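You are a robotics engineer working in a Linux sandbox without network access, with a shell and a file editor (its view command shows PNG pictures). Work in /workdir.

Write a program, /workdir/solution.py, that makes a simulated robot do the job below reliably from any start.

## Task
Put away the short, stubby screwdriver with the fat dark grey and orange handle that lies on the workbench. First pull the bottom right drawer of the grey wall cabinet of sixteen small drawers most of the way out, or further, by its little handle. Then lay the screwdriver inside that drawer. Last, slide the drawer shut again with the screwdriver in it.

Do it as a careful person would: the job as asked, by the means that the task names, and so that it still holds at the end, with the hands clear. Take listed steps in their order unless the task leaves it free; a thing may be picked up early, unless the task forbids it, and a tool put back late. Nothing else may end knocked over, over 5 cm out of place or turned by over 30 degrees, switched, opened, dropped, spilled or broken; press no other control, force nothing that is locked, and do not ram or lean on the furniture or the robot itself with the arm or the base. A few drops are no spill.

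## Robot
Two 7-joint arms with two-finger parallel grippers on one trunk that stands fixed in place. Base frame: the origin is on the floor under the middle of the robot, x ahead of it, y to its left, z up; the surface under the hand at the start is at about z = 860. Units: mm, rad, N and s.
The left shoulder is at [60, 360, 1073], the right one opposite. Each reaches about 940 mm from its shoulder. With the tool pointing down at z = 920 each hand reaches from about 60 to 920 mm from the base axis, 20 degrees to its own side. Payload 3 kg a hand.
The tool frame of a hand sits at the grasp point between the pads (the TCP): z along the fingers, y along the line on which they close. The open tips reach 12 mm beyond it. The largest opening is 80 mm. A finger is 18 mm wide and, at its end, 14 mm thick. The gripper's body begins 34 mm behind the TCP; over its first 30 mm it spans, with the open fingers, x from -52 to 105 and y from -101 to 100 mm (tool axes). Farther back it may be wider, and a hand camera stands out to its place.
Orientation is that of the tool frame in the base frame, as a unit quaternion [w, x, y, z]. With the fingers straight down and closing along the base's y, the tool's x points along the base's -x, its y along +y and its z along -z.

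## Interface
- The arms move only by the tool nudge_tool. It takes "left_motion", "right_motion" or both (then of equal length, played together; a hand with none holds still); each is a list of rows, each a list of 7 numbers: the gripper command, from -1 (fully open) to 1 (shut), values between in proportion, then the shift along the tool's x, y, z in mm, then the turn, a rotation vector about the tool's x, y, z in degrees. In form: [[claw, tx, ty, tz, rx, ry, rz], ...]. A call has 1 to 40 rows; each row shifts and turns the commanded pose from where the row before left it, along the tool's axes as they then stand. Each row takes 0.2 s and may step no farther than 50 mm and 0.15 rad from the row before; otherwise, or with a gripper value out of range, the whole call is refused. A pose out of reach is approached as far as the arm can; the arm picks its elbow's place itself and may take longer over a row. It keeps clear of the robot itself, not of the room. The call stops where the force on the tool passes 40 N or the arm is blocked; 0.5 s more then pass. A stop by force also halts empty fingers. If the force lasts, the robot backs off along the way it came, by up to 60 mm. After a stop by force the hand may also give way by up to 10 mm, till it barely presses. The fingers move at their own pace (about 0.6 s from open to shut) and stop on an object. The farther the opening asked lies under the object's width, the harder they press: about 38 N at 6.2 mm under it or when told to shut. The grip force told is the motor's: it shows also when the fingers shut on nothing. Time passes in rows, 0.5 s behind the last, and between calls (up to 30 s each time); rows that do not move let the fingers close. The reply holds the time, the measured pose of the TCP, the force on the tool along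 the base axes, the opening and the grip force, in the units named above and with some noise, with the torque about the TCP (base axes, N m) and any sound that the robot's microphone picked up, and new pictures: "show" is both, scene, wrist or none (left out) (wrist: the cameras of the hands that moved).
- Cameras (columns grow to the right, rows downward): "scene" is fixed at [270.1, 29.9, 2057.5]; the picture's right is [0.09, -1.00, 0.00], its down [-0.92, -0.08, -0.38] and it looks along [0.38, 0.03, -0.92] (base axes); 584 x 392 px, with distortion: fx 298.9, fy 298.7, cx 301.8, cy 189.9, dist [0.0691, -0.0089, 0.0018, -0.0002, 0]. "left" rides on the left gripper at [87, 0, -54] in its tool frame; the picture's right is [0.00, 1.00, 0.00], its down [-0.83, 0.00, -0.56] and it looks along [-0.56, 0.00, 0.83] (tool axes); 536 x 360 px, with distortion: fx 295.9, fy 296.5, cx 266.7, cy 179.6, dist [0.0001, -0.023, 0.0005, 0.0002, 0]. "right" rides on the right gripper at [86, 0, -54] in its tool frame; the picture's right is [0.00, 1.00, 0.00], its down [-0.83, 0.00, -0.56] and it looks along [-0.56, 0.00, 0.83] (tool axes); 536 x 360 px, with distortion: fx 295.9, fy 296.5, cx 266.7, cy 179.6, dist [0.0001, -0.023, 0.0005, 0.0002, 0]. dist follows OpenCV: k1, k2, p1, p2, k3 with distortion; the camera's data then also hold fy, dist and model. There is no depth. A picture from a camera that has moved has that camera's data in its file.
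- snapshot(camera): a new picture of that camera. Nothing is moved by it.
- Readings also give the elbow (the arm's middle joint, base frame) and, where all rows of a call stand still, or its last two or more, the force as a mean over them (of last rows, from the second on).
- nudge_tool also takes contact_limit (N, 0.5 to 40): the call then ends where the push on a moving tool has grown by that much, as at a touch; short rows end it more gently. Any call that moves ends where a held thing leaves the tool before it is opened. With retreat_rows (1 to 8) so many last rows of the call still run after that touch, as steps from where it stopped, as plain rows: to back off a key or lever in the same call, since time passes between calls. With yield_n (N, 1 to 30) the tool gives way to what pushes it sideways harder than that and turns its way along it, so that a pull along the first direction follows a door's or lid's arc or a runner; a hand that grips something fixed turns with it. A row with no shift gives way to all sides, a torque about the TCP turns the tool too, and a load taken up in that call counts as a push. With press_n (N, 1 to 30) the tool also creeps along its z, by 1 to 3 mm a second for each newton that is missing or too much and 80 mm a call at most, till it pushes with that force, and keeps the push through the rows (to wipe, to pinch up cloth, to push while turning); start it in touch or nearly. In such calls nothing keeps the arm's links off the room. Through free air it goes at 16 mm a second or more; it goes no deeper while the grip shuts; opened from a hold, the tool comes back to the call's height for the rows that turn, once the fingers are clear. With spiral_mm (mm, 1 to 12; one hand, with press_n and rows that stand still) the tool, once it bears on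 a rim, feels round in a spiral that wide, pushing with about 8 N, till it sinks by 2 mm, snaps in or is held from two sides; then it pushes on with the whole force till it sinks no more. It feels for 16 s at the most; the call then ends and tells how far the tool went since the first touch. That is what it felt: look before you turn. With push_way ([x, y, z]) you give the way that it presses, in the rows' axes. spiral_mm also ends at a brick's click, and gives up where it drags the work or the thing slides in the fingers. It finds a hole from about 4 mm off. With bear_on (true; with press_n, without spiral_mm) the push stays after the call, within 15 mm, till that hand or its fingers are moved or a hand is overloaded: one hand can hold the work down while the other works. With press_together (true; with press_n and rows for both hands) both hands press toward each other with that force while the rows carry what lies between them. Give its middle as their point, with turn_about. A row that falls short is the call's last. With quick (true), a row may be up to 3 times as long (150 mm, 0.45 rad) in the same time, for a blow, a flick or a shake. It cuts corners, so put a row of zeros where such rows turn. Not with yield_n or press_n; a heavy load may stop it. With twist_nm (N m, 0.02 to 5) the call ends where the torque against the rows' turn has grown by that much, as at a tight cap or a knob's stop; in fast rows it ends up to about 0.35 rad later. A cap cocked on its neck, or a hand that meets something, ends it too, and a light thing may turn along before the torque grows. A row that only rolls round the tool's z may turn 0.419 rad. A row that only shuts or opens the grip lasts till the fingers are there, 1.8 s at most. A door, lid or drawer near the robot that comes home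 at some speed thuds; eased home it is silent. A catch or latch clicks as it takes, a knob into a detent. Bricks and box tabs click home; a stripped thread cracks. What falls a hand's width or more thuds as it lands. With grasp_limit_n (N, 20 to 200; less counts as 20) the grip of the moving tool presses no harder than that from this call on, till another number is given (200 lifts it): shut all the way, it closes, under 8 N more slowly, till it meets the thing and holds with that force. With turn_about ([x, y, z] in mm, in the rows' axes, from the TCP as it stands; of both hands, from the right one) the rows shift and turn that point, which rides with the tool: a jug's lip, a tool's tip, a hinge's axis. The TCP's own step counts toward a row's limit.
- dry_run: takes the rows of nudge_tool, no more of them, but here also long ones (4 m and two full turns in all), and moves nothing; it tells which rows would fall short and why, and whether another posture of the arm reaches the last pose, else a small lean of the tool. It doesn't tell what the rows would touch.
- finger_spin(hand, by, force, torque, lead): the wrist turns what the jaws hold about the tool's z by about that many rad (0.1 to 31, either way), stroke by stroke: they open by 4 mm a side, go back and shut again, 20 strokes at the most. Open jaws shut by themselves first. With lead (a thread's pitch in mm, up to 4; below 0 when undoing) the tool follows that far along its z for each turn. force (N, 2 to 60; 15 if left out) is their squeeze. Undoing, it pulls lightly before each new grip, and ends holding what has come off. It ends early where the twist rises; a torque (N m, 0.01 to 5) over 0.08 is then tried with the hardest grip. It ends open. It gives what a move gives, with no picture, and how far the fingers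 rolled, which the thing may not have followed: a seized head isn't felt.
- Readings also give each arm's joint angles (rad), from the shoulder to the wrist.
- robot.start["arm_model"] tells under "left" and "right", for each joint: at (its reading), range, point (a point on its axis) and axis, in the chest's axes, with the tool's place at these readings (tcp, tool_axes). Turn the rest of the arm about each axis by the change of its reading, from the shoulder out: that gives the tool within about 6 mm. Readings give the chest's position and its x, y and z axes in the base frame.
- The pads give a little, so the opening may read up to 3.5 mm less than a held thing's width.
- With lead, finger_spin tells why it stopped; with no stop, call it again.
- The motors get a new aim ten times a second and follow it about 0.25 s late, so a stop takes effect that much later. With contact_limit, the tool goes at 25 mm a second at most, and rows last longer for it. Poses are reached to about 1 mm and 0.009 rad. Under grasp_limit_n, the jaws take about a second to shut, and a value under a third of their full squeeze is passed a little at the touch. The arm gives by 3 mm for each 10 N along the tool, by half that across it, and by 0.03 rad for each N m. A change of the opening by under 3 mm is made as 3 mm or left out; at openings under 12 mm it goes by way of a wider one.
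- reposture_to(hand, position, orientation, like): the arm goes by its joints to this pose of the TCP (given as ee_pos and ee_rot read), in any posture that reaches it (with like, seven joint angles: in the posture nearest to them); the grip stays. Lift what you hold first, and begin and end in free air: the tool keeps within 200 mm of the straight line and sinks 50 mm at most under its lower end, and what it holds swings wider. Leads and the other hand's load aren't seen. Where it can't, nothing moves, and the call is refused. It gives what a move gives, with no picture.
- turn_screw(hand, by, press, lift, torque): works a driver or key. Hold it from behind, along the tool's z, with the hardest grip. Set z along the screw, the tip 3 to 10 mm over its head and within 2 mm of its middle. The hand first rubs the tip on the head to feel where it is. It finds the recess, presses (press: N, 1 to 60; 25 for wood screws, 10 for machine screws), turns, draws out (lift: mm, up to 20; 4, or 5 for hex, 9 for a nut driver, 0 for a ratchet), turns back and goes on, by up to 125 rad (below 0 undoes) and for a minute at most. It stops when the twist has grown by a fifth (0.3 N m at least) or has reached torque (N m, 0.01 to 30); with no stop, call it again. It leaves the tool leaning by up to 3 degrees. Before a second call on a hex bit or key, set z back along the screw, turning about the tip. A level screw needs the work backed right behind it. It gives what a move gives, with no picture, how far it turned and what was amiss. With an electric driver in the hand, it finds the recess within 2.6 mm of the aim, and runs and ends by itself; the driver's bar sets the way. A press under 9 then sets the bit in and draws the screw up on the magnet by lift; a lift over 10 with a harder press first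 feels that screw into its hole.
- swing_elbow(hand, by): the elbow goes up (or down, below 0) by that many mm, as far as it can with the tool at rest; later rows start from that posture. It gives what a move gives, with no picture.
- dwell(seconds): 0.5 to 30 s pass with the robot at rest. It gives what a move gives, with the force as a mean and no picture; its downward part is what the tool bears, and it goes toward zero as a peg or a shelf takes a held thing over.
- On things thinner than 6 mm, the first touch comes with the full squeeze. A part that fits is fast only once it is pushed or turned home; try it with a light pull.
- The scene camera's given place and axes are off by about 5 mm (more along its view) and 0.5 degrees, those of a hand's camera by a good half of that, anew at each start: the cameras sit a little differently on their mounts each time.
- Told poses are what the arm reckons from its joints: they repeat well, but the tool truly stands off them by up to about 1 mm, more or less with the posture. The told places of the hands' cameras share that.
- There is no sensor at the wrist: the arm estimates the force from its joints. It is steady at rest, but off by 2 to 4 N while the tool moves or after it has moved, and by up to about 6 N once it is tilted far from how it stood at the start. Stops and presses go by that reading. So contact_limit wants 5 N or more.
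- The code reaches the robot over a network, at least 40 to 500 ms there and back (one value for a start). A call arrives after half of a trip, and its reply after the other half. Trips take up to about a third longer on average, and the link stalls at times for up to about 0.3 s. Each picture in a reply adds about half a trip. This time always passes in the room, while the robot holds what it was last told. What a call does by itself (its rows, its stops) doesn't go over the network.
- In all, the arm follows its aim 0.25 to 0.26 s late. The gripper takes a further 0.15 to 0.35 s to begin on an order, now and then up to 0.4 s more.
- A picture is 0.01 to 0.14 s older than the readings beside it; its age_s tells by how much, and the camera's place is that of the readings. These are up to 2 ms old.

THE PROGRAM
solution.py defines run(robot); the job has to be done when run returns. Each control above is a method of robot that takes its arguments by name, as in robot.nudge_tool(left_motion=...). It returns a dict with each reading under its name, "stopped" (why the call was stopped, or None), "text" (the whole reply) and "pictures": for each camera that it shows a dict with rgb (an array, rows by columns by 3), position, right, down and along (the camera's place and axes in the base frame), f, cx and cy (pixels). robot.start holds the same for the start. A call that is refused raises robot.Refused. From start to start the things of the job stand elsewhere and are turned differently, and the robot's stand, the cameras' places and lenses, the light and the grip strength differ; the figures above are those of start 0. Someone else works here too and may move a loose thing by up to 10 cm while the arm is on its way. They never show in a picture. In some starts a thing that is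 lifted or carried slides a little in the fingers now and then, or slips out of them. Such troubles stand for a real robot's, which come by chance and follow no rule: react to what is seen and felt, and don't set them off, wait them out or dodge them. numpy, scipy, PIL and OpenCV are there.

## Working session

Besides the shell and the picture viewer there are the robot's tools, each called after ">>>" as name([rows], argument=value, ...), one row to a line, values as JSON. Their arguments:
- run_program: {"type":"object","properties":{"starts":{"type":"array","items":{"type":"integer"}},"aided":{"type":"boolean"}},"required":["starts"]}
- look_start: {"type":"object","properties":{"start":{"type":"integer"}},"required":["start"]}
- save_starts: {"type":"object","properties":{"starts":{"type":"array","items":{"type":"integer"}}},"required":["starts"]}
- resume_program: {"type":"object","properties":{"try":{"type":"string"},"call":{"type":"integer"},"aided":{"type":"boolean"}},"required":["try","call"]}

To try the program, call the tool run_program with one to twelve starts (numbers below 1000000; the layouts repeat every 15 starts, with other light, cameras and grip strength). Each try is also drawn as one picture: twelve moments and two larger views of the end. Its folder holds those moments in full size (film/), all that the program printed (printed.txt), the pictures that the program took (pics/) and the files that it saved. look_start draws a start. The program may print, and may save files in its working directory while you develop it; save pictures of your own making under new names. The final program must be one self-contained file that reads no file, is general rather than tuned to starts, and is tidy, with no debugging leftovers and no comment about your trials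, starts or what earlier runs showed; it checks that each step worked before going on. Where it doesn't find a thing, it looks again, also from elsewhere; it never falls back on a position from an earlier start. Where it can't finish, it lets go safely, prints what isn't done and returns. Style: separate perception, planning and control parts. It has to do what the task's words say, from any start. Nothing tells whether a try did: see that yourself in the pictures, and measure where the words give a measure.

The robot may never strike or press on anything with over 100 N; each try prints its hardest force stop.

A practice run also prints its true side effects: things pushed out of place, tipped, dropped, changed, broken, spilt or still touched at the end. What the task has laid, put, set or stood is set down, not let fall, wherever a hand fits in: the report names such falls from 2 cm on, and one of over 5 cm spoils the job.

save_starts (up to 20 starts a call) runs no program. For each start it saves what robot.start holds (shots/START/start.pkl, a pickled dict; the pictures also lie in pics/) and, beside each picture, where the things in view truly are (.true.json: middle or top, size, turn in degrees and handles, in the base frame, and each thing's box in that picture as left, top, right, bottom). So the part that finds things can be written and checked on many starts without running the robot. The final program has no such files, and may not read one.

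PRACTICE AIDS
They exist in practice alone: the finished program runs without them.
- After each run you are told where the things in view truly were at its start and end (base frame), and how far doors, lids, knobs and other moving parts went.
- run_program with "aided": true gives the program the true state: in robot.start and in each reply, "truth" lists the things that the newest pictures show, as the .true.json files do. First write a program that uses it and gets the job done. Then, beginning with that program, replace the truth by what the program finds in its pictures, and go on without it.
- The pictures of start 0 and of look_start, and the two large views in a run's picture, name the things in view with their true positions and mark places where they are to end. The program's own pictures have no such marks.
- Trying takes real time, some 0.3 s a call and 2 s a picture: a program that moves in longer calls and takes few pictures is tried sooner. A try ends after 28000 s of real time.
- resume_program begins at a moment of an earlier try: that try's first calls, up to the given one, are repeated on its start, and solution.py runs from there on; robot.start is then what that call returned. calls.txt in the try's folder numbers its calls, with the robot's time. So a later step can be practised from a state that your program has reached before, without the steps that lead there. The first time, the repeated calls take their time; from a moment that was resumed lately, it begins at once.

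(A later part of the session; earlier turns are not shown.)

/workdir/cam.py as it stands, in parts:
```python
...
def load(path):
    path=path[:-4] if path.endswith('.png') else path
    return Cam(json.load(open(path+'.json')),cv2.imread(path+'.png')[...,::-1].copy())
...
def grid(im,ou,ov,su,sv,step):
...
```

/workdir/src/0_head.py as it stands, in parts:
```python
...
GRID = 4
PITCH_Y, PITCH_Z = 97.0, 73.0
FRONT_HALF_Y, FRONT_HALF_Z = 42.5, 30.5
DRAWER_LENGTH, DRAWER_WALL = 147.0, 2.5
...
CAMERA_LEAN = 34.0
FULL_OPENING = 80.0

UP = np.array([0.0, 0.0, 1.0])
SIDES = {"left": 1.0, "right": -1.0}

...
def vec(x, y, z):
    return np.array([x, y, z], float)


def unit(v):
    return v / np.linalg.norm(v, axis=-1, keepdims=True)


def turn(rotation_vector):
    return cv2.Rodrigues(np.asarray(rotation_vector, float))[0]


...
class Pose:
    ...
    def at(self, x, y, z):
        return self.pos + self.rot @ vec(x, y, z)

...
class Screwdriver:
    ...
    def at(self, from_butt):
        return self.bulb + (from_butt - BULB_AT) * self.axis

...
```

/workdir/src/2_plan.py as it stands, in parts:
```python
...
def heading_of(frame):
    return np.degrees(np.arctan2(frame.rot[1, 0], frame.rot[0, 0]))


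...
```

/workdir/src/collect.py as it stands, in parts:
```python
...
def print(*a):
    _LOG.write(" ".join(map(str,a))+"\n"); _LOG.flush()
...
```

View /workdir/viz/m1.png

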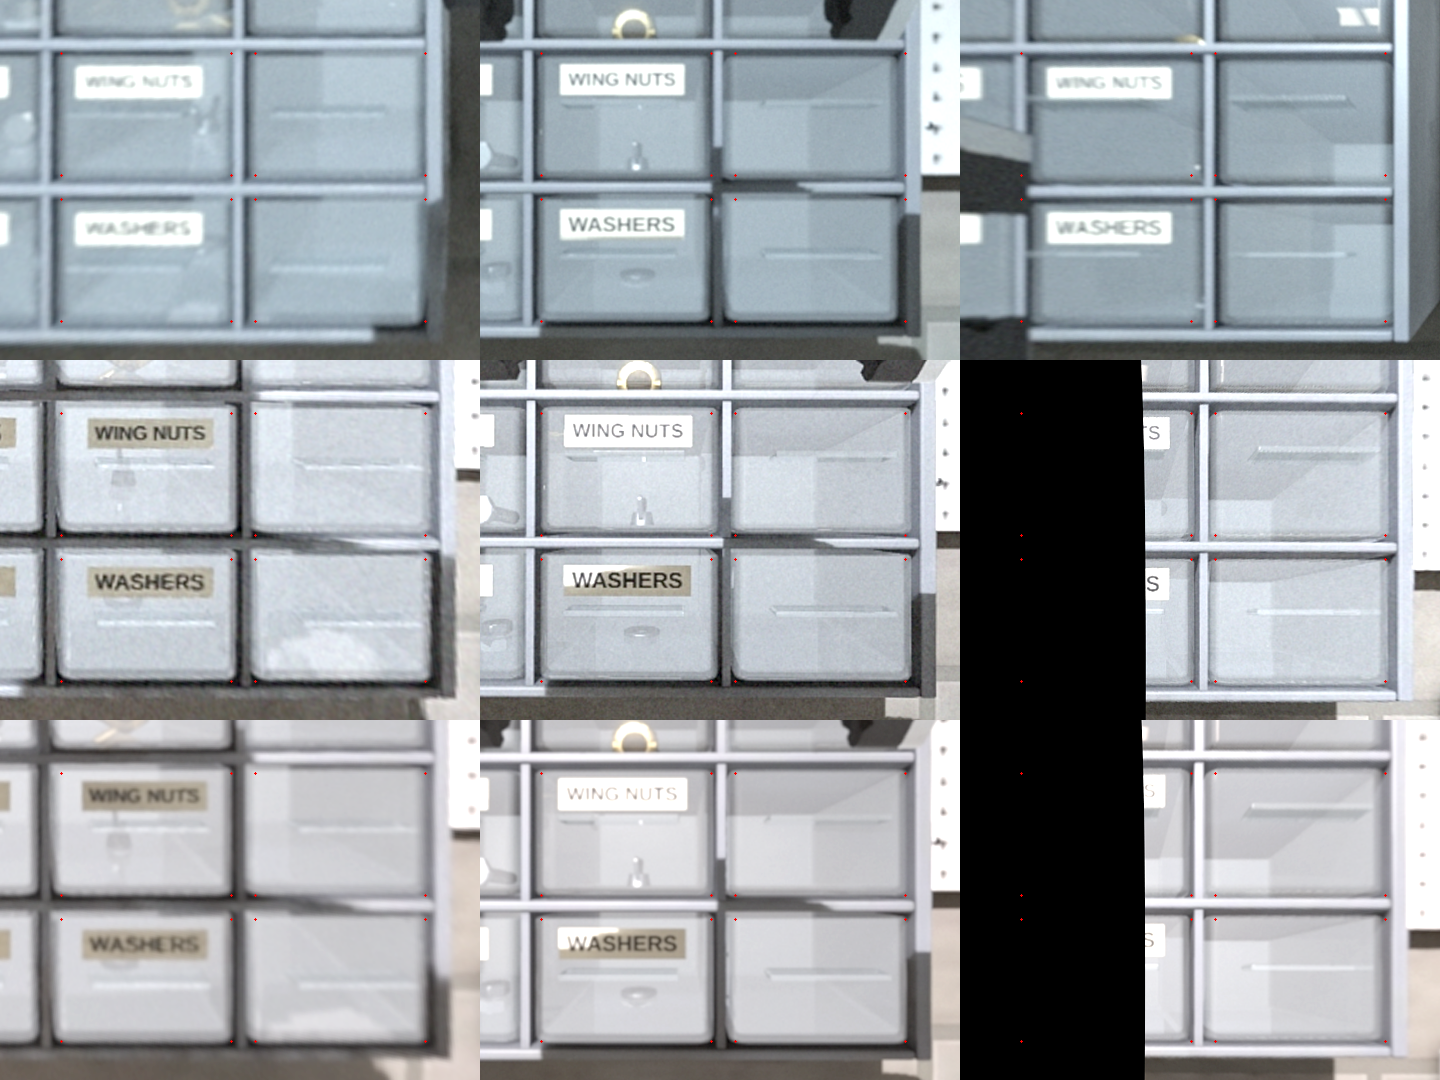

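```bash
cd /workdir && cat > src/1a_view.py <<'E'
# ======================================================================================
# Perception
# ======================================================================================

class View:
    """A picture with its camera's model.

    The mount is a correction of the camera's told place (mm) and axes (rad), in its own axes.
    The views of one camera share that array, so they all gain from its calibration.
    """

    def __init__(self, picture, mount=None):
        self.rgb = np.asarray(picture["rgb"], np.float32)
        axes = np.column_stack([picture["right"], picture["down"], picture["along"]])
        self.told = Pose(np.array(picture["position"], float), Rotation.from_matrix(axes).as_matrix())
        self.focal = np.array([picture["f"], picture.get("fy", picture["f"])], float)
        self.centre = np.array([picture["cx"], picture["cy"]], float)
        self.dist = np.array(picture.get("dist", np.zeros(5)), float)
        self.mount = np.zeros(6) if mount is None else mount
        self.light = np.log(self.rgb.mean(axis=2) + 12.0)

    def camera(self, mount=None):
        mount = self.mount if mount is None else mount
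        return Pose(self.told.at(*mount[:3]), self.told.rot @ turn(mount[3:]))

    def project(self, points):
        """The pixels of points; far outside the picture for points that the lens doesn't see."""
        local = self.camera().local(points)
        x, y = np.moveaxis(local[..., :2] / np.maximum(local[..., 2:], 1.0), -1, 0)
        r2 = x * x + y * y
        k1, k2, p1, p2, k3 = self.dist
        radial = 1.0 + r2 * (k1 + r2 * (k2 + r2 * k3))
        bent = np.stack([x * radial + 2 * p1 * x * y + p2 * (r2 + 2 * x * x),
                         y * radial + 2 * p2 * x * y + p1 * (r2 + 2 * y * y)], axis=-1)
        return np.where((r2 < 2.0)[..., None], bent * self.focal + self.centre, -1000.0)

    def sights(self, pixels):
        """The directions of pixels, in the camera's axes."""
        bent = ((np.asarray(pixels, float) - self.centre) / self.focal).reshape(-1, 1, 2)
        flat = cv2.undistortPoints(bent, np.eye(3), self.dist).reshape(-1, 2)
        return unit(np.column_stack([flat, np.ones(len(flat))]))

    def sample(self, image, points):
        """The values of an image of this view at points (rows by columns); NaN outside it."""
        pixels = self.project(points).astype(np.float32)
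        return cv2.remap(image, pixels, None, cv2.INTER_LINEAR, borderMode=cv2.BORDER_CONSTANT,
                         borderValue=(np.nan,) * 4)


def on_plane(origin, directions, point, normal):
    """Where rays meet the plane through a point."""
    return origin + directions * (((point - origin) @ normal) / (directions @ normal))[..., None]


def robust(residuals):
    """Residuals whose squares grow only slowly for outliers."""
    return np.sign(residuals) * np.sqrt(np.log1p(residuals ** 2))

E
cat > src/1b_cab.py <<'E'

# --- The cabinet: every drawer's front is lighter than the gap around it. ---------------

def front_points(frame, y, z):
    y, z = np.broadcast_arrays(y, z)
    return frame.pos + y[..., None] * frame.rot[:, 1] + z[..., None] * frame.rot[:, 2]


def grid_scores(light, step):
    """For each place in a flat picture (rows up, columns left, step mm a pixel): how well the
    grid of drawers fits with its bottom right drawer there, from 0 to 1."""
    def moved(image, dy, dz):
        shift = np.float32([[1, 0, -dy / step], [0, 1, -dz / step]])
        return cv2.warpAffine(image, shift, image.shape[::-1])

    def along(image, width, height):
        return cv2.blur(image, (int(width / step) | 1, int(height / step) | 1))

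    rise_z, rise_y = (np.tanh(np.nan_to_num(g) / (0.03 * step)) for g in np.gradient(light))
    rise_y, rise_z = along(rise_y, 0.0, 46.0), along(rise_z, 70.0, 0.0)
    fronts = np.minimum.reduce([moved(rise_y, -FRONT_HALF_Y, 0), -moved(rise_y, FRONT_HALF_Y, 0),
                                moved(rise_z, 0, -FRONT_HALF_Z), -moved(rise_z, 0, FRONT_HALF_Z)])
    fronts = np.sqrt(np.clip(fronts, 0.0, 0.6) / 0.6)
    row = sum(moved(fronts, column * PITCH_Y, 0) for column in range(GRID))
    return sum(moved(row, 0, level * PITCH_Z) for level in range(GRID)) / GRID ** 2


def find_cabinet(view, headings=(0.0,)):
    """The best fit of the grid of drawers on an upright plane in a view, and its score."""
    eye, step = view.camera().pos, 2.0
    best, most = None, 0.0
    for heading in headings:
        axes = turn(UP * np.radians(heading))
        nearest, count = 260.0, 900
        offsets = 0.8 * (np.arange(count) - (count - 1) / 2)
        plane = Pose(eye + nearest * axes[:, 0], axes)
        flat = view.sample(view.light, front_points(plane, offsets, offsets[150:-150, None]))
        for distance in nearest * 1.014 ** np.arange(72):
            scale = 0.8 * distance / nearest / step
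            light = cv2.resize(flat, None, fx=scale, fy=scale, interpolation=cv2.INTER_AREA)
            scores = grid_scores(light, step)
            row, column = np.unravel_index(np.argmax(scores), scores.shape)
            if scores[row, column] > most:
                z, y = step * (np.array([row, column]) + 0.5) - np.array(flat.shape) * scale * step / 2
                best, most = Pose(eye + axes @ vec(distance, y, z), axes), scores[row, column]
    return best, most


def align_cabinet(view, cabinet):
    """The cabinet shifted in its plane to where this view shows it."""
    margin, reach = 70, 16
    y = np.arange(-margin, (GRID - 1) * PITCH_Y + margin)
    z = np.arange(-margin, (GRID - 1) * PITCH_Z + margin)
    scores = grid_scores(view.sample(view.light, front_points(cabinet, y, z[:, None])), 1.0)
    near = cv2.GaussianBlur(scores, (0, 0), 1.0)[margin - reach:margin + reach + 1,
                                                 margin - reach:margin + reach + 1]
    dz, dy = np.array(np.unravel_index(np.argmax(near), near.shape)) - reach
    return Pose(cabinet.at(0.0, dy, dz), cabinet.rot)


@dataclass
class Edges:
    """Pieces of the outlines of drawer fronts: where they belong and where a view shows them."""
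    view: View
    places: np.ndarray      # y and z in the cabinet's frame
    outward: np.ndarray
    sights: np.ndarray
    weights: np.ndarray     # pixels to the mm, across the edge

    def errors(self, cabinet, mount):
        camera = self.view.camera(mount)
        seen = on_plane(camera.pos, self.sights @ camera.rot.T, cabinet.pos, cabinet.rot[:, 0])
        return np.sum((cabinet.local(seen)[:, 1:] - self.places) * self.outward, axis=1)


def measure_edges(view, cabinet):
    """Find the outlines of the drawer fronts close to where they are expected."""
    places, outward = [], []
    for middle in np.mgrid[:GRID, :GRID].reshape(2, -1).T * (PITCH_Y, PITCH_Z):
        for sign in (-1.0, 1.0):
            places += [middle + (sign * FRONT_HALF_Y, z) for z in (-12.0, 12.0)]
            places += [middle + (y, sign * FRONT_HALF_Z) for y in (-24.0, 0.0, 24.0)]
            outward += [(sign, 0.0)] * 2 + [(0.0, sign)] * 3
    places, outward = np.array(places), np.array(outward)

    step = 0.25
    across, along = np.arange(-4.5, 4.6, step), np.linspace(-11.0, 11.0, 23)
    spots = (places[:, None, None] + across[:, None, None] * outward[:, None, None]
             + along[:, None] * outward[:, None, None, ::-1])
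    points = front_points(cabinet, spots[..., 0], spots[..., 1]).reshape(len(places), -1, 3)
    profiles = view.sample(view.light, points).reshape(spots.shape[:3]).mean(axis=2)
    falls = (profiles[:, :-6] - profiles[:, 6:]) / (6 * step)
    falls = cv2.GaussianBlur(np.nan_to_num(falls), (5, 1), 0)
    peak = np.argmax(falls, axis=1)
    good = (np.isfinite(profiles).all(axis=1) & (peak > 0) & (peak < falls.shape[1] - 1)
            & (falls.max(axis=1) > 0.015))
    places, outward, falls, peak = places[good], outward[good], falls[good], peak[good]
    if not good.any():
        return Edges(view, places, outward, np.zeros((0, 3)), np.zeros(0))

    before, top, after = (falls[np.arange(len(peak)), peak + k] for k in (-1, 0, 1))
    offset = across[peak + 3] + step * 0.5 * (after - before) / (2 * top - before - after + 1e-9)
    found = places + offset[:, None] * outward
    pixels = view.project(front_points(cabinet, *found.T))
    beyond = view.project(front_points(cabinet, *(found + outward).T))
    return Edges(view, places, outward, view.sights(pixels), np.linalg.norm(beyond - pixels, axis=1))


def fit_cabinet(views, cabinet):
    """Refine the cabinet's frame, and the mount of the camera that took the views.

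    Gives the frame and the number of edge pieces in the last view that agree with it.
    """
    mount = views[0].mount
    starts = [align_cabinet(view, cabinet) for view in views]
    for _ in range(3):
        edges = [measure_edges(view, start) for view, start in zip(views, starts)]

        def unpack(values):
            frame = Pose(cabinet.pos + values[:3], turn(UP * values[3] / 100.0) @ cabinet.rot)
            return frame, values[4:10] * MOUNT_SPREAD, values[10:]

        def misfits(values):
            frame, trial, blurs = unpack(values)
            return [e.errors(frame, trial) * e.weights - blur for e, blur in zip(edges, blurs)]

        def residuals(values):
            data = [EDGE_TRUST * robust(misfit / 0.5) for misfit in misfits(values)]
            return np.concatenate([*data, values[:4] / 50.0, values[4:]])

        first = np.r_[np.zeros(4), mount / MOUNT_SPREAD, np.zeros(len(views))]
        values = least_squares(residuals, first, max_nfev=40).x
        agreeing = int(np.sum(np.abs(misfits(values)[-1]) < 1.0))
        cabinet, mount[:], _ = unpack(values)
        starts = [cabinet] * len(views)
    return cabinet, agreeing

E
cat > dev.py <<'E'
import json, glob, cv2, numpy as np, time, sys
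def build(parts=('0_head','1a_view','1b_cab','1c_sd','2_plan','3_control')):
    import os
    src=''.join(open(f'/workdir/src/{p}.py').read() for p in parts if os.path.exists(f'/workdir/src/{p}.py'))
    open('/workdir/_dev_build.py','w').write(src)
build()
import _dev_build as S
from _dev_build import *
RUNS=sorted(glob.glob('/workdir/runs/008_start*')+glob.glob('/workdir/runs/007_start*'),key=lambda p:int(p.split('start')[1]))
def pic(path):
    path=path[:-4] if path.endswith('.png') else path
    d=json.load(open(path+'.json')); d['rgb']=cv2.imread(path+'.png')[...,::-1].copy(); return d
def true_sd(t):
    a=np.radians(t['yaw']); tl=np.radians(t['tilt']); ax=vec(np.cos(a)*np.cos(tl),np.sin(a)*np.cos(tl),-np.sin(tl))
    return Screwdriver(np.array(t['centre'])-31.5*ax,ax)
def save(f,im): cv2.imwrite(f,np.ascontiguousarray(np.clip(np.nan_to_num(im),0,255).astype(np.uint8)[...,::-1]) if im.ndim==3 else np.clip(np.nan_to_num(im),0,255).astype(np.uint8))
def tile(ims,cols):
    ims=list(ims)
    while len(ims)%cols: ims.append(ims[0]*0)
    return np.vstack([np.hstack(ims[k:k+cols]) for k in range(0,len(ims),cols)])
np.set_printoptions(precision=2,suppress=True,linewidth=200)
E
python3 - <<'E'
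import re
s=open('/workdir/src/0_head.py').read()
s=s.replace("FRONT_HALF_Y, FRONT_HALF_Z = 42.5, 30.5","FRONT_HALF_Y, FRONT_HALF_Z = 44.0, 32.5")
s=s.replace("FULL_OPENING = 80.0\n","FULL_OPENING = 80.0\nMOUNT_SPREAD = np.array([2.0, 2.0, 3.0, 0.005, 0.005, 0.005])\nEDGE_TRUST = 0.4\n")
open('/workdir/src/0_head.py','w').write(s)
E
cat > t5.py <<'E'
from dev import *
for r in RUNS:
    out=[]
    for f in ('d00_wall','d01_wall'):
        d=pic(f'{r}/{f}'); t=time.time(); c,s=find_cabinet(View(d))
        out.append(f"{c.pos-d['face']} {s:.2f} {time.time()-t:.1f}s")
    print(r[-12:],d['face'],*out)
E
python3 t5.py
```

```text
s/008_start0 [890.0, -56.0, 1208.0] [-2.36  7.6  -7.17] 0.73 0.8s [ 3.85 -4.19 -7.86] 0.83 0.8s
s/008_start1 [940.0, 94.0, 1208.0] [ 101.6  -472.06   89.39] 0.60 0.8s [ -2.97  -4.54 -12.29] 0.82 0.7s
s/008_start2 [890.0, 44.0, 1208.0] [-8.78  6.56 -6.46] 0.67 0.7s [-2.16 -8.6  -6.07] 0.77 0.8s
s/008_start3 [840.0, 94.0, 1208.0] [  2.69 -90.85   8.46] 0.61 0.8s [  2.69 -11.25  11.36] 0.62 0.7s
s/007_start4 [840.0, 94.0, 1208.0] [ -8.84 -88.24   7.27] 0.64 0.7s [   8.88 -105.98   -7.76] 0.64 0.8s
s/008_start5 [890.0, 45.0, 1208.0] [  4.45 -92.69  -1.36] 0.56 0.8s [-2.06 -8.2  10.53] 0.64 0.8s
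s/008_start6 [890.0, -6.0, 1208.0] [-2.26  1.3  -6.17] 0.77 0.8s [-2.36 -8.5  -3.37] 0.76 0.7s
s/008_start7 [890.0, 44.0, 1208.0] [ -2.36 -96.5   -8.47] 0.63 0.7s [ -2.46 -11.5   -4.97] 0.75 0.7s
s/008_start8 [890.0, 45.0, 1208.0] [-2.26  4.5  -8.57] 0.74 0.7s [ -2.26 -10.    -3.77] 0.84 0.8s
s/007_start9 [940.0, 44.0, 1208.0] [ -3.67 -92.44  -5.69] 0.68 0.8s [  3.73 -10.88  -1.32] 0.78 0.8s
/008_start10 [890.0, 44.0, 1208.0] [ -2.46 -94.3   -1.97] 0.71 0.8s [ -1.86 -11.1   -3.87] 0.88 0.8s
/008_start11 [890.0, 44.0, 1208.0] [ 116.56 -500.15   87.5 ] 0.60 0.8s [-2.66 -8.6  -6.07] 0.71 0.7s
/008_start12 [890.0, -5.0, 1208.0] [-2.26  4.9   1.53] 0.67 0.8s [-2.56 -8.   -7.27] 0.71 0.8s
/008_start13 [890.0, -56.0, 1208.0] [-2.56  6.   -6.67] 0.73 0.8s [ -1.86 -11.2   -5.37] 0.80 0.8s
```

```bash
cd /workdir && cat > t6.py <<'E'
from dev import *
ims=[]
for k,f in ((1,'d00_wall'),(3,'d00_wall'),(4,'d01_wall'),(5,'d00_wall'),(7,'d00_wall'),(11,'d00_wall')):
    d=pic(f'{RUNS[k]}/{f}'); v=View(d); F=Pose(np.array(d['face']),np.eye(3))
    y=np.arange(400,-240,-1.2); z=np.arange(320,-100,-1.2)
    im=v.sample(v.rgb,front_points(F,y,z[:,None]))
    ims.append(255*(np.nan_to_num(im)/255)**0.8)
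save('viz/m1.png',tile(ims,3))
E
python3 t6.py
```

```text
(no output)
```

View /workdir/viz/m1.png

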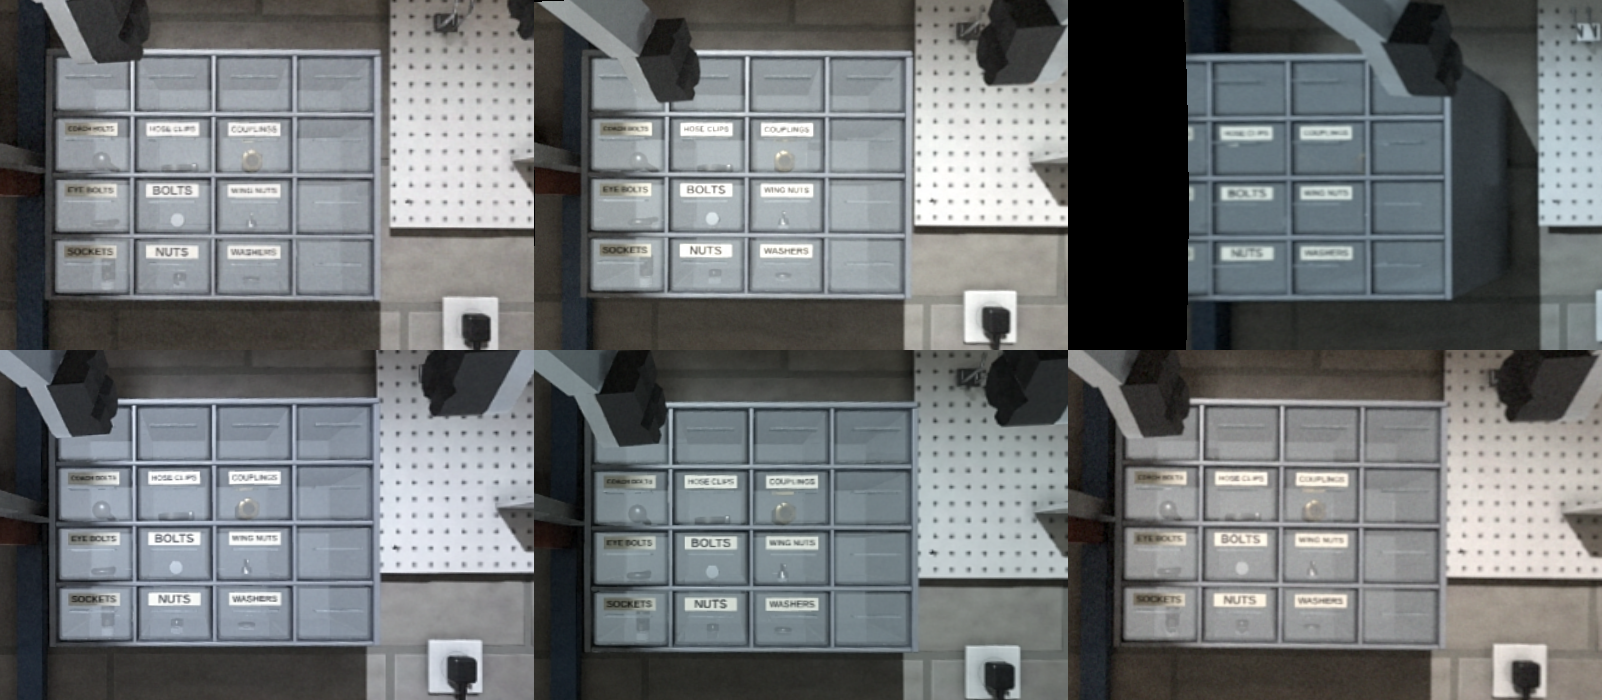

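```bash
cd /workdir && cat > t7.py <<'E'
from dev import *
import matplotlib; matplotlib.use('Agg'); import matplotlib.pyplot as plt
fig,ax=plt.subplots(4,4,figsize=(16,10))
for r,k in enumerate((0,2,7,11)):
  for f,col in (('d01_wall','k'),('d02_cab','r'),('d03_cab','g'),('d04_tab','b')):
    d=pic(f'{RUNS[k]}/{f}'); v=View(d); F=Pose(np.array(d['face']),np.eye(3))
    t=np.arange(-16,16,0.25)
    for c,(y0,z0,vert) in enumerate(((48.5,78,1),(-48.5,73,1),(30,109.5,0),(20,-36.5,0))):
        a=np.linspace(-8,8,17)
        P=front_points(F,y0+t[:,None],z0-10+a) if vert else front_points(F,y0+a,z0+t[:,None])
        ax[r,c].plot(t,v.sample(v.light,P).mean(1),col); ax[r,c].grid(True)
plt.tight_layout(); plt.savefig('viz/m1.png',dpi=90)
E
python3 t7.py
```

```text
Traceback (most recent call last):
  File "/workdir/t7.py", line 2, in <module>
    import matplotlib; matplotlib.use('Agg'); import matplotlib.pyplot as plt
    ^^^^^^^^^^^^^^^^^
ModuleNotFoundError: No module named 'matplotlib'
```

View /workdir/viz/m1.png

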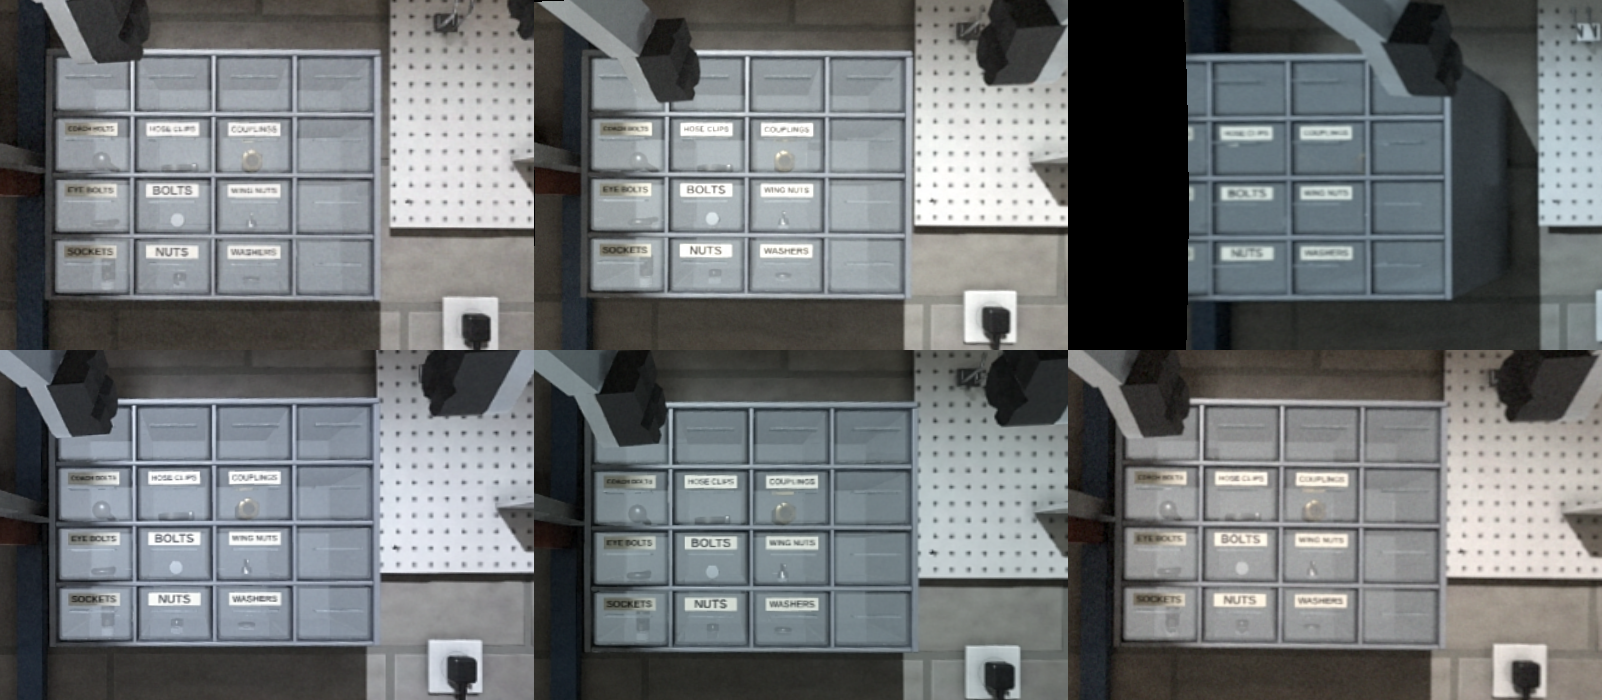

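```bash
cd /workdir && cat > t7.py <<'E'
from dev import *
ims=[]
for r,k in enumerate((0,2,7)):
  t=np.arange(-16,16,0.25)
  for c,(y0,z0,vert) in enumerate(((48.5,78,1),(-48.5,73,1),(30,109.5,0),(20,-36.5,0))):
    im=np.full((260,384,3),255,np.uint8)
    for x in range(-15,16,5): cv2.line(im,(int((x+16)*12),0),(int((x+16)*12),260),(200,200,200) if x else (90,90,90))
    for f,col in (('d01_wall',(0,0,0)),('d02_cab',(255,0,0)),('d03_cab',(0,160,0)),('d04_tab',(0,0,255))):
        d=pic(f'{RUNS[k]}/{f}'); v=View(d); F=Pose(np.array(d['face']),np.eye(3))
        a=np.linspace(-8,8,17)
        P=front_points(F,y0+t[:,None],z0-10+a) if vert else front_points(F,y0+a,z0+t[:,None])
        p=np.nan_to_num(v.sample(v.light,P).mean(1)); p-=p[-1] if c in(1,3) else p[0]
        cv2.polylines(im,[np.c_[(t+16)*12,100-p*150].astype(np.int32)],False,col,1,cv2.LINE_AA)
    cv2.rectangle(im,(0,0),(383,259),(0,0,0)); ims.append(im)
save('viz/m1.png',tile(ims,4))
E
python3 t7.py
```

```text
(no output)
```

View /workdir/viz/m1.png

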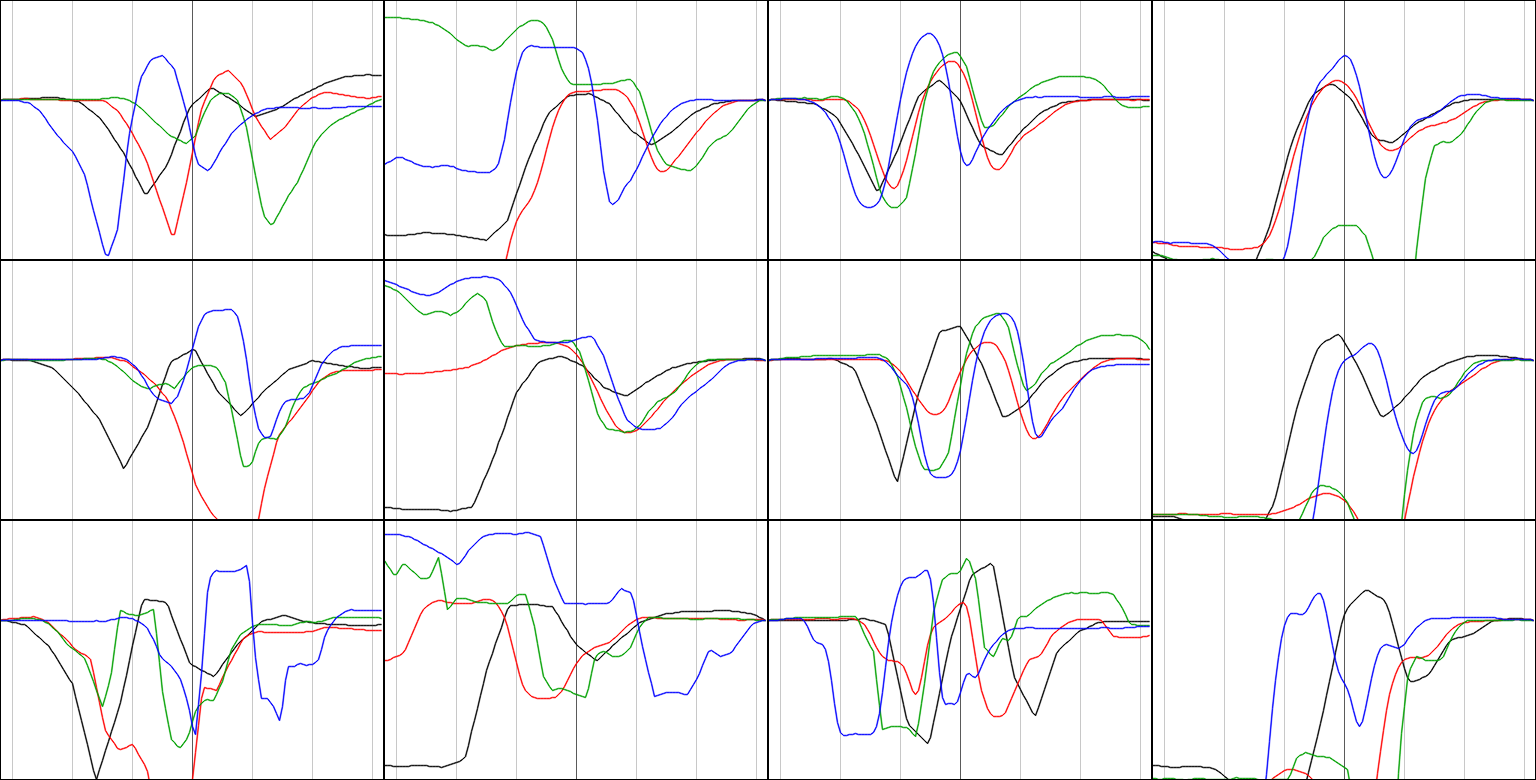

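```bash
cd /workdir && cat > src/1b_cab.py <<'E'

# --- The cabinet: the thin bars between its drawers are lighter than the gaps beside them. ---

def front_points(frame, y, z):
    y, z = np.broadcast_arrays(y, z)
    return frame.pos + y[..., None] * frame.rot[:, 1] + z[..., None] * frame.rot[:, 2]


def moved(image, columns, rows):
    """An image that holds, at each place, what the given one holds so much farther on."""
    shift = np.float32([[1, 0, -columns], [0, 1, -rows]])
    return cv2.warpAffine(image, shift, image.shape[::-1])


def bar_evidence(light, step, length):
    """For each place in a flat picture: 1 on a bar that runs along its rows, below 0 off one."""
    seen = np.isfinite(light).astype(np.float32)
    size = (int(length / step) | 1, 1)
    level = cv2.blur(np.nan_to_num(light), size)
    ridge = level - np.maximum(moved(level, 0, -BAR_FLANK / step), moved(level, 0, BAR_FLANK / step))
    ridge = cv2.GaussianBlur(np.clip(ridge / 0.08, 0.0, 1.0), (1, 5), 1.0 / step)
    return (ridge - 0.25) / 0.75 * cv2.erode(seen, np.ones((int(10.0 / step), size[0])))


def grid_scores(light, step):
    """For each place in a flat picture (rows go up and columns left, by step mm): how well the
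    grid of bars fits with the bottom right drawer there; 1 at most."""
    def total(image, ys, zs):
        line = sum(moved(image, y / step, 0) for y in ys)
        return sum(moved(line, 0, z / step) for z in zs)

    cells = np.arange(GRID)
    shelves = total(bar_evidence(light, step, 70.0), PITCH_Y * cells, SHELF_ZS)
    dividers = total(bar_evidence(light.T, step, 50.0).T, DIVIDER_YS, PITCH_Z * cells)
    return (shelves + dividers) / (GRID * (len(SHELF_ZS) + len(DIVIDER_YS)))


def find_cabinet(view, headings=(0.0,)):
    """The best fit of the grid of drawers on an upright plane in a view, and its score."""
    eye, step, nearest, fine = view.camera().pos, 1.5, 260.0, 0.6
    y, z = fine * np.arange(-599.5, 600), fine * np.arange(-399.5, 400)
    best, most = None, 0.0
    for heading in headings:
        axes = turn(UP * np.radians(heading))
        flat = view.sample(view.light, front_points(Pose(eye + nearest * axes[:, 0], axes), y, z[:, None]))
        for growth in 1.013 ** np.arange(74):
            scale = fine * growth / step
            scores = grid_scores(cv2.resize(flat, None, fx=scale, fy=scale), step)
            row, column = np.unravel_index(np.argmax(scores), scores.shape)
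            if scores[row, column] > most:
                corner = growth * vec(nearest, y[0] - fine / 2, z[0] - fine / 2)
                place = corner + step * vec(0.0, column + 0.5, row + 0.5)
                best, most = Pose(eye + axes @ place, axes), scores[row, column]
    return best, most


def align_cabinet(view, cabinet):
    """The cabinet shifted in its plane to where this view shows it."""
    margin, reach = 70, 18
    y = np.arange(-margin, (GRID - 1) * PITCH_Y + margin)
    z = np.arange(-margin, (GRID - 1) * PITCH_Z + margin)
    scores = grid_scores(view.sample(view.light, front_points(cabinet, y, z[:, None])), 1.0)
    window = slice(margin - reach, margin + reach + 1)
    near = cv2.GaussianBlur(scores, (0, 0), 1.5)[window, window]
    dz, dy = np.array(np.unravel_index(np.argmax(near), near.shape)) - reach
    return Pose(cabinet.at(0.0, dy, dz), cabinet.rot)


@dataclass
class Bars:
    """Short pieces of the cabinet's bars: where they belong, and where a view shows them."""
    view: View
    places: np.ndarray      # y and z in the cabinet's frame
    across: np.ndarray
    sights: np.ndarray
    weights: np.ndarray     # pixels to the mm, across the bar

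    def misfits(self, cabinet, mount):
        """How many pixels each piece is off its place."""
        camera = self.view.camera(mount)
        seen = on_plane(camera.pos, self.sights @ camera.rot.T, cabinet.pos, cabinet.rot[:, 0])
        return self.weights * np.sum((cabinet.local(seen)[:, 1:] - self.places) * self.across, axis=1)


def measure_bars(view, cabinet):
    """Find the middles of the bars close to where they are expected."""
    cells = range(GRID)
    shelves = [(k * PITCH_Y + y, z) for z in SHELF_ZS for k in cells for y in (-28.0, 0.0, 28.0)]
    dividers = [(y, k * PITCH_Z + z) for y in DIVIDER_YS for k in cells for z in (-14.0, 14.0)]
    places = np.array(shelves + dividers)
    across = np.array([(0.0, 1.0)] * len(shelves) + [(1.0, 0.0)] * len(dividers))

    step = 0.25
    offsets, along = np.arange(-9.0, 9.1, step), np.linspace(-12.0, 12.0, 25)
    spots = (places[:, None, None] + offsets[:, None, None] * across[:, None, None]
             + along[:, None] * across[:, None, None, ::-1])
    points = front_points(cabinet, spots[..., 0], spots[..., 1]).reshape(len(places), -1, 3)
    profiles = view.sample(view.light, points).reshape(spots.shape[:3]).mean(axis=2)
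    seen = np.isfinite(profiles).all(axis=1)
    profiles = cv2.GaussianBlur(np.nan_to_num(profiles), (7, 1), 0)

    flank, half, reach = (int(round(mm / step)) for mm in (BAR_FLANK, BAR_WIDTH / 2, 4.0))
    index = len(offsets) // 2 + np.arange(-reach, reach + 1)
    ridge = profiles[:, index] - np.maximum(profiles[:, index - flank], profiles[:, index + flank])
    slope = np.gradient(profiles, axis=1)
    flanks = np.where(ridge > 0.0, slope[:, index - half] - slope[:, index + half], 0.0)
    peak = np.argmax(flanks, axis=1)
    good = (seen & (peak > 0) & (peak < len(index) - 1)
            & (ridge[np.arange(len(peak)), peak] > 0.05))
    places, across, flanks, peak = places[good], across[good], flanks[good], peak[good]
    if not good.any():
        return Bars(view, places, across, np.zeros((0, 3)), np.zeros(0))

    before, top, after = (flanks[np.arange(len(peak)), peak + k] for k in (-1, 0, 1))
    offset = step * (peak - reach + 0.5 * (after - before) / (2 * top - before - after + 1e-9))
    found = places + offset[:, None] * across
    pixels = view.project(front_points(cabinet, *found.T))
    beside = view.project(front_points(cabinet, *(found + across).T))
    return Bars(view, places, across, view.sights(pixels), np.linalg.norm(beside - pixels, axis=1))


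def fit_cabinet(views, cabinet):
    """Refine the cabinet's frame, and the mount of the camera that took the views.

    Gives the frame and the number of bar pieces in the last view that agree with it.
    """
    def unpack(values):
        frame = Pose(cabinet.pos + values[:3], turn(UP * values[3] / 100.0) @ cabinet.rot)
        return frame, values[4:] * MOUNT_SPREAD

    def residuals(values):
        misfits = np.concatenate([bars.misfits(*unpack(values)) for bars in measured])
        return np.r_[BAR_TRUST * robust(misfits / tolerance), values[:4] / 50.0, values[4:]]

    mount = views[0].mount
    expected = [align_cabinet(view, cabinet) for view in views]
    for tolerance in (2.0, 0.7, 0.5):
        measured = [measure_bars(view, frame) for view, frame in zip(views, expected)]
        fit = least_squares(residuals, np.r_[np.zeros(4), mount / MOUNT_SPREAD], max_nfev=40)
        cabinet, mount[:] = unpack(fit.x)
        expected = [cabinet] * len(views)
    return cabinet, int(np.sum(np.abs(measured[-1].misfits(cabinet, mount)) < 1.2))

E
python3 - <<'E'
s=open('/workdir/src/0_head.py').read()
s=s.replace("FRONT_HALF_Y, FRONT_HALF_Z = 44.0, 32.5\n","SHELF_ZS = PITCH_Z * (np.arange(GRID + 1) - 0.5)\nDIVIDER_YS = PITCH_Y * (np.arange(1, GRID) - 0.5)\nBAR_WIDTH, BAR_FLANK = 4.0, 3.5\n")
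s=s.replace("EDGE_TRUST","BAR_TRUST")
open('/workdir/src/0_head.py','w').write(s)
E
python3 t5.py
```

```text
s/008_start0 [890.0, -56.0, 1208.0] [ 1.61 -0.15 -2.08] 0.58 2.0s [ 1.11  0.85 -1.08] 0.54 2.0s
s/008_start1 [940.0, 94.0, 1208.0] [-2.35 -1.37  1.1 ] 0.62 1.8s [-9.04 -1.87 -6.43] 0.62 1.9s
s/008_start2 [890.0, 44.0, 1208.0] [-4.39  1.24  1.24] 0.59 1.9s [1.81 0.15 0.02] 0.56 1.7s
s/008_start3 [840.0, 94.0, 1208.0] [ 3.66 -0.45  1.81] 0.61 1.9s [ 3.66 -5.35  5.21] 0.62 1.7s
s/007_start4 [840.0, 94.0, 1208.0] [-7.05  1.54  1.37] 0.61 1.9s [ 9.43  0.   -1.02] 0.53 1.9s
s/008_start5 [890.0, 45.0, 1208.0] [ 1.71 -2.15  3.92] 0.63 1.9s [-4.29 -1.86  3.34] 0.65 1.8s
s/008_start6 [890.0, -6.0, 1208.0] [ 1.71 -5.45  0.42] 0.58 1.8s [-4.59 -2.66  1.94] 0.69 1.9s
s/008_start7 [890.0, 44.0, 1208.0] [ 1.61 -5.75 -1.38] 0.57 1.8s [ 1.51 -2.25  1.12] 0.64 1.9s
s/008_start8 [890.0, 45.0, 1208.0] [-4.49 -1.16 -3.26] 0.58 1.9s [-4.49 -4.66  3.04] 0.67 1.8s
s/007_start9 [940.0, 44.0, 1208.0] [-2.95 -1.67 -0.1 ] 0.65 1.8s [-2.95 -7.87  5.1 ] 0.54 1.8s
/008_start10 [890.0, 44.0, 1208.0] [-4.69 -2.96  4.84] 0.58 1.7s [ 2.11 -1.85  3.22] 0.65 1.8s
/008_start11 [890.0, 44.0, 1208.0] [ 1.11 -0.05  1.82] 0.50 1.8s [-4.89 -1.76 -0.26] 0.60 1.8s
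/008_start12 [890.0, -5.0, 1208.0] [ 1.71 -2.85  7.62] 0.65 1.9s [-4.79 -2.66 -2.46] 0.68 1.8s
/008_start13 [890.0, -56.0, 1208.0] [ 1.41 -2.75 -0.08] 0.60 1.8s [ 2.11 -2.45  0.72] 0.66 1.7s
```

```bash
cd /workdir && cat > t8.py <<'E'
from dev import *
for r in RUNS:
    d=pic(f'{r}/d02_cab'); side=d['side']; F=np.array(d['face'])
    m=np.zeros(6)
    w=View(pic(f"{r}/d0{0 if side=='left' else 1}_wall"),m)
    c,s=find_cabinet(w)
    # margins
    y=np.arange(-500,900,1.5); z=np.arange(-400,600,1.5)
    sc=grid_scores(w.sample(w.light,front_points(c,y,z[:,None])),1.5)
    far=(np.abs(y)[None]>25)|(np.abs(z)[:,None]>25)
    out=[f'{s:.2f}/{sc[far].max():.2f}']
    vs=[w]
    t=time.time()
    for f in ('d02_cab','d03_cab','d04_tab','d05_tab'):
        vs.append(View(pic(f'{r}/{f}'),m)); c,n=fit_cabinet(vs,c)
        if f!='d02_cab': out.append(f"{c.pos-F} {n}")
    print(r[-7:],side[0],*out,f'yaw {heading_of(c):.2f}',m*[1,1,1,57.3,57.3,57.3],f'{time.time()-t:.1f}')
E
python3 t8.py
```

```text
_start0 r 0.54/0.50 [ 0.06 -0.03  2.1 ] 37 [ 0.26 -1.43  1.17] 49 [ 0.29 -1.56  1.15] 16 yaw -0.08 [-2.84  0.32 -1.98 -0.29  0.01  0.02] 0.9
_start1 l 0.62/0.47 [-0.91 -2.56  3.55] 39 [-0.18 -0.2   1.3 ] 15 [-0.27 -0.24  1.33] 10 yaw -0.17 [ 1.52 -2.5   3.47 -0.34  0.01 -0.07] 0.8
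_start2 l 0.59/0.41 [-0.95  0.44  1.6 ] 35 [-0.61  0.88  1.82] 15 [-0.62  0.87  1.91] 9 yaw -0.21 [-0.25  0.19  2.99 -0.13  0.14  0.04] 0.8
_start3 l 0.61/0.48 [0.83 1.69 1.87] 33 [0.49 1.65 3.28] 15 [0.46 1.68 3.23] 10 yaw -0.18 [-0.14  0.98 -1.74 -0.14  0.18 -0.15] 0.8
_start4 l 0.61/0.60 [-0.77  1.02  2.5 ] 40 [-1.07  0.76  2.22] 15 [-1.16  0.83  2.32] 9 yaw -0.24 [ 0.01  0.47  4.04 -0.04 -0.05 -0.07] 0.9
_start5 l 0.63/0.51 [ 1.14 -0.51  2.99] 37 [ 0.86 -0.49  2.37] 15 [ 0.71 -0.44  2.37] 13 yaw -0.16 [-0.58 -1.39 -2.27  0.03  0.24  0.25] 0.8
_start6 r 0.69/0.62 [-0.18  0.73  0.06] 38 [ 0.67 -0.3   0.89] 51 [ 0.69 -0.6   1.04] 17 yaw -0.07 [-1.74  1.4   4.51  0.14  0.25 -0.12] 0.8
_start7 l 0.57/0.40 [-0.39 -3.08  1.79] 39 [0.54 0.31 1.57] 15 [0.36 0.38 1.56] 10 yaw -0.21 [ 4.33  1.23  1.15 -0.27  0.24  0.06] 0.9
_start8 l 0.58/0.45 [ 0.31 -3.02  1.82] 38 [ 0.59 -1.03  1.97] 15 [ 0.5  -0.97  2.03] 7 yaw -0.27 [ 2.5   1.1   2.62 -0.42 -0.18  0.16] 0.9
_start9 l 0.65/0.57 [-1.86 -0.15  2.94] 39 [-1.98  0.01  4.16] 15 [-2.03  0.13  4.19] 9 yaw -0.34 [ 1.26  2.35 -0.29 -0.2   0.04  0.07] 0.9
start10 l 0.58/0.43 [-0.52 -2.27  3.36] 36 [-0.45 -0.33  3.42] 15 [-0.65 -0.25  3.52] 9 yaw -0.38 [ 2.16  0.77  2.63  0.13  0.19 -0.01] 0.9
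start11 l 0.50/0.40 [ 0.06 -0.67  3.37] 40 [-0.12  0.46  3.1 ] 15 [-0.21  0.55  3.18] 12 yaw -0.27 [ 1.18 -0.29 -2.33 -0.23 -0.06 -0.4 ] 0.9
start12 r 0.68/0.56 [-0.87 -0.07 -1.92] 37 [-0.07 -0.85  0.02] 51 [-0.14 -1.02  0.03] 15 yaw -0.12 [-1.62  2.84  6.32  0.    0.24 -0.08] 0.8
start13 r 0.66/0.43 [ 0.24 -0.18  1.3 ] 40 [-0.27  0.2  -0.02] 52 [-0.32 -0.1   0.14] 16 yaw 0.01 [ 0.82 -1.47  2.28 -0.08  0.37  0.19] 0.8
```

```bash
cd /workdir && cat > t9.py <<'E'
from dev import *
import pickle
data=[]
for r in RUNS:
    d=pic(f'{r}/d02_cab'); side=d['side']; F=np.array(d['face'])
    m=np.zeros(6)
    w=View(pic(f"{r}/d0{0 if side=='left' else 1}_wall"),m)
    c=Pose(F,np.eye(3))
    vs=[w]+[View(pic(f'{r}/{f}'),m) for f in ('d02_cab','d03_cab','d04_tab','d05_tab','d21_shut','d22_shut')]
    c,n=fit_cabinet(vs,c)
    data.append((F,m.copy(),[measure_bars(v,c) for v in vs]))
def res(p,detail=False):
    sz=p[:5]; dy=p[5:8]; ds,dd=p[8:10]; out=[]
    for k,(F,m0,B) in enumerate(data):
        q=p[10+9*k:19+9*k]; m=q[:6]*MOUNT_SPREAD; o=F+q[6:]*0.6
        for b in B:
            cam=b.view.camera(m); D=b.sights@cam.rot.T
            sh=b.across[:,1]>0.5
            x=o[0]+np.where(sh,ds,dd); P=cam.pos+D*((x-cam.pos[0])/D[:,0])[:,None]-o
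            iz=np.clip(np.round(b.places[:,1]/73+0.5).astype(int),0,4); iy=np.clip(np.round(b.places[:,0]/97-0.5).astype(int),0,2)
            e=np.where(sh,P[:,2]-sz[iz],P[:,1]-dy[iy])*b.weights
            out.append(e if detail else 0.5*robust(e/0.5))
        if not detail: out.append(q)
    return out if detail else np.concatenate(out)
p0=np.r_[SHELF_ZS,DIVIDER_YS,0,0,np.concatenate([np.r_[m/MOUNT_SPREAD,0,0,0] for F,m,B in data])]
f=least_squares(res,p0,max_nfev=30); p=f.x
print(p[:5],np.diff(p[:5]),p[5:8],p[8:10])
Q=p[10:].reshape(-1,9); print(np.c_[Q[:,:6]*MOUNT_SPREAD*[1,1,1,57.3,57.3,57.3],Q[:,6:]*0.6])
E=res(p,True); print(np.array([np.median(np.abs(np.concatenate(E[k::7]))) for k in range(7)]))
E
python3 t9.py
cat > t10.py <<'E'
from dev import *
ims=[]
for k,f in ((0,'d01_wall'),(4,'d00_wall'),(6,'d01_wall')):
    d=pic(f'{RUNS[k]}/{f}'); v=View(d); F=Pose(np.array(d['face']),np.eye(3))
    y=np.arange(480,-240,-1.5); z=np.arange(380,-150,-1.5)
    P=front_points(F,y,z[:,None]); L=v.sample(v.light,P)
    a=bar_evidence(L,1.5,70); b=bar_evidence(L.T,1.5,50).T
    ims+= [v.sample(v.rgb,P), np.dstack([a,b,b])*190+64]
save('viz/m1.png',tile(ims[0::2]+ims[1::2],3))
E
python3 t10.py
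```

```text
[-35.04  38.15 110.99 183.86 258.77] [73.19 72.84 72.87 74.91] [ 48.7  145.26 242.03] [0.19 1.14]
[[-2.91  0.13 -1.79 -0.33  0.03  0.03  0.12 -0.79 -0.35]
 [ 1.33 -3.11  3.99 -0.37  0.   -0.1   0.01 -0.26 -0.62]
 [-0.97 -0.57  3.85 -0.14  0.17  0.07 -0.05  0.62 -0.38]
 [-0.9   0.76 -1.08 -0.08  0.22 -0.22  0.56  1.26  0.93]
 [-0.5  -0.19  5.15 -0.03 -0.09 -0.1  -0.27  0.38 -0.01]
 [-1.06 -1.89 -2.68  0.04  0.31  0.24  0.07 -0.08  0.26]
 [-1.69  1.2   4.32  0.14  0.23 -0.12  0.22 -0.13 -0.71]
 [ 4.25  1.03  1.12 -0.27  0.22  0.02 -0.05  0.32 -0.21]
 [ 2.55  0.84  2.64 -0.43 -0.2   0.11  0.29 -0.75  0.35]
 [-0.    1.3   1.73 -0.2   0.13  0.05 -0.29 -0.5   1.52]
 [ 1.34  0.08  3.38  0.15  0.26 -0.06 -0.01 -0.47  1.08]
 [ 0.73 -0.7  -1.51 -0.21 -0.06 -0.49  0.15  0.27  0.98]
 [-1.7   2.83  6.5  -0.    0.24 -0.07 -0.15 -0.37 -1.48]
 [ 0.71 -1.36  2.57 -0.06  0.36  0.22 -0.59  0.49 -1.36]]
[0.15 0.18 0.22 0.17 0.27 0.26 0.18]
```

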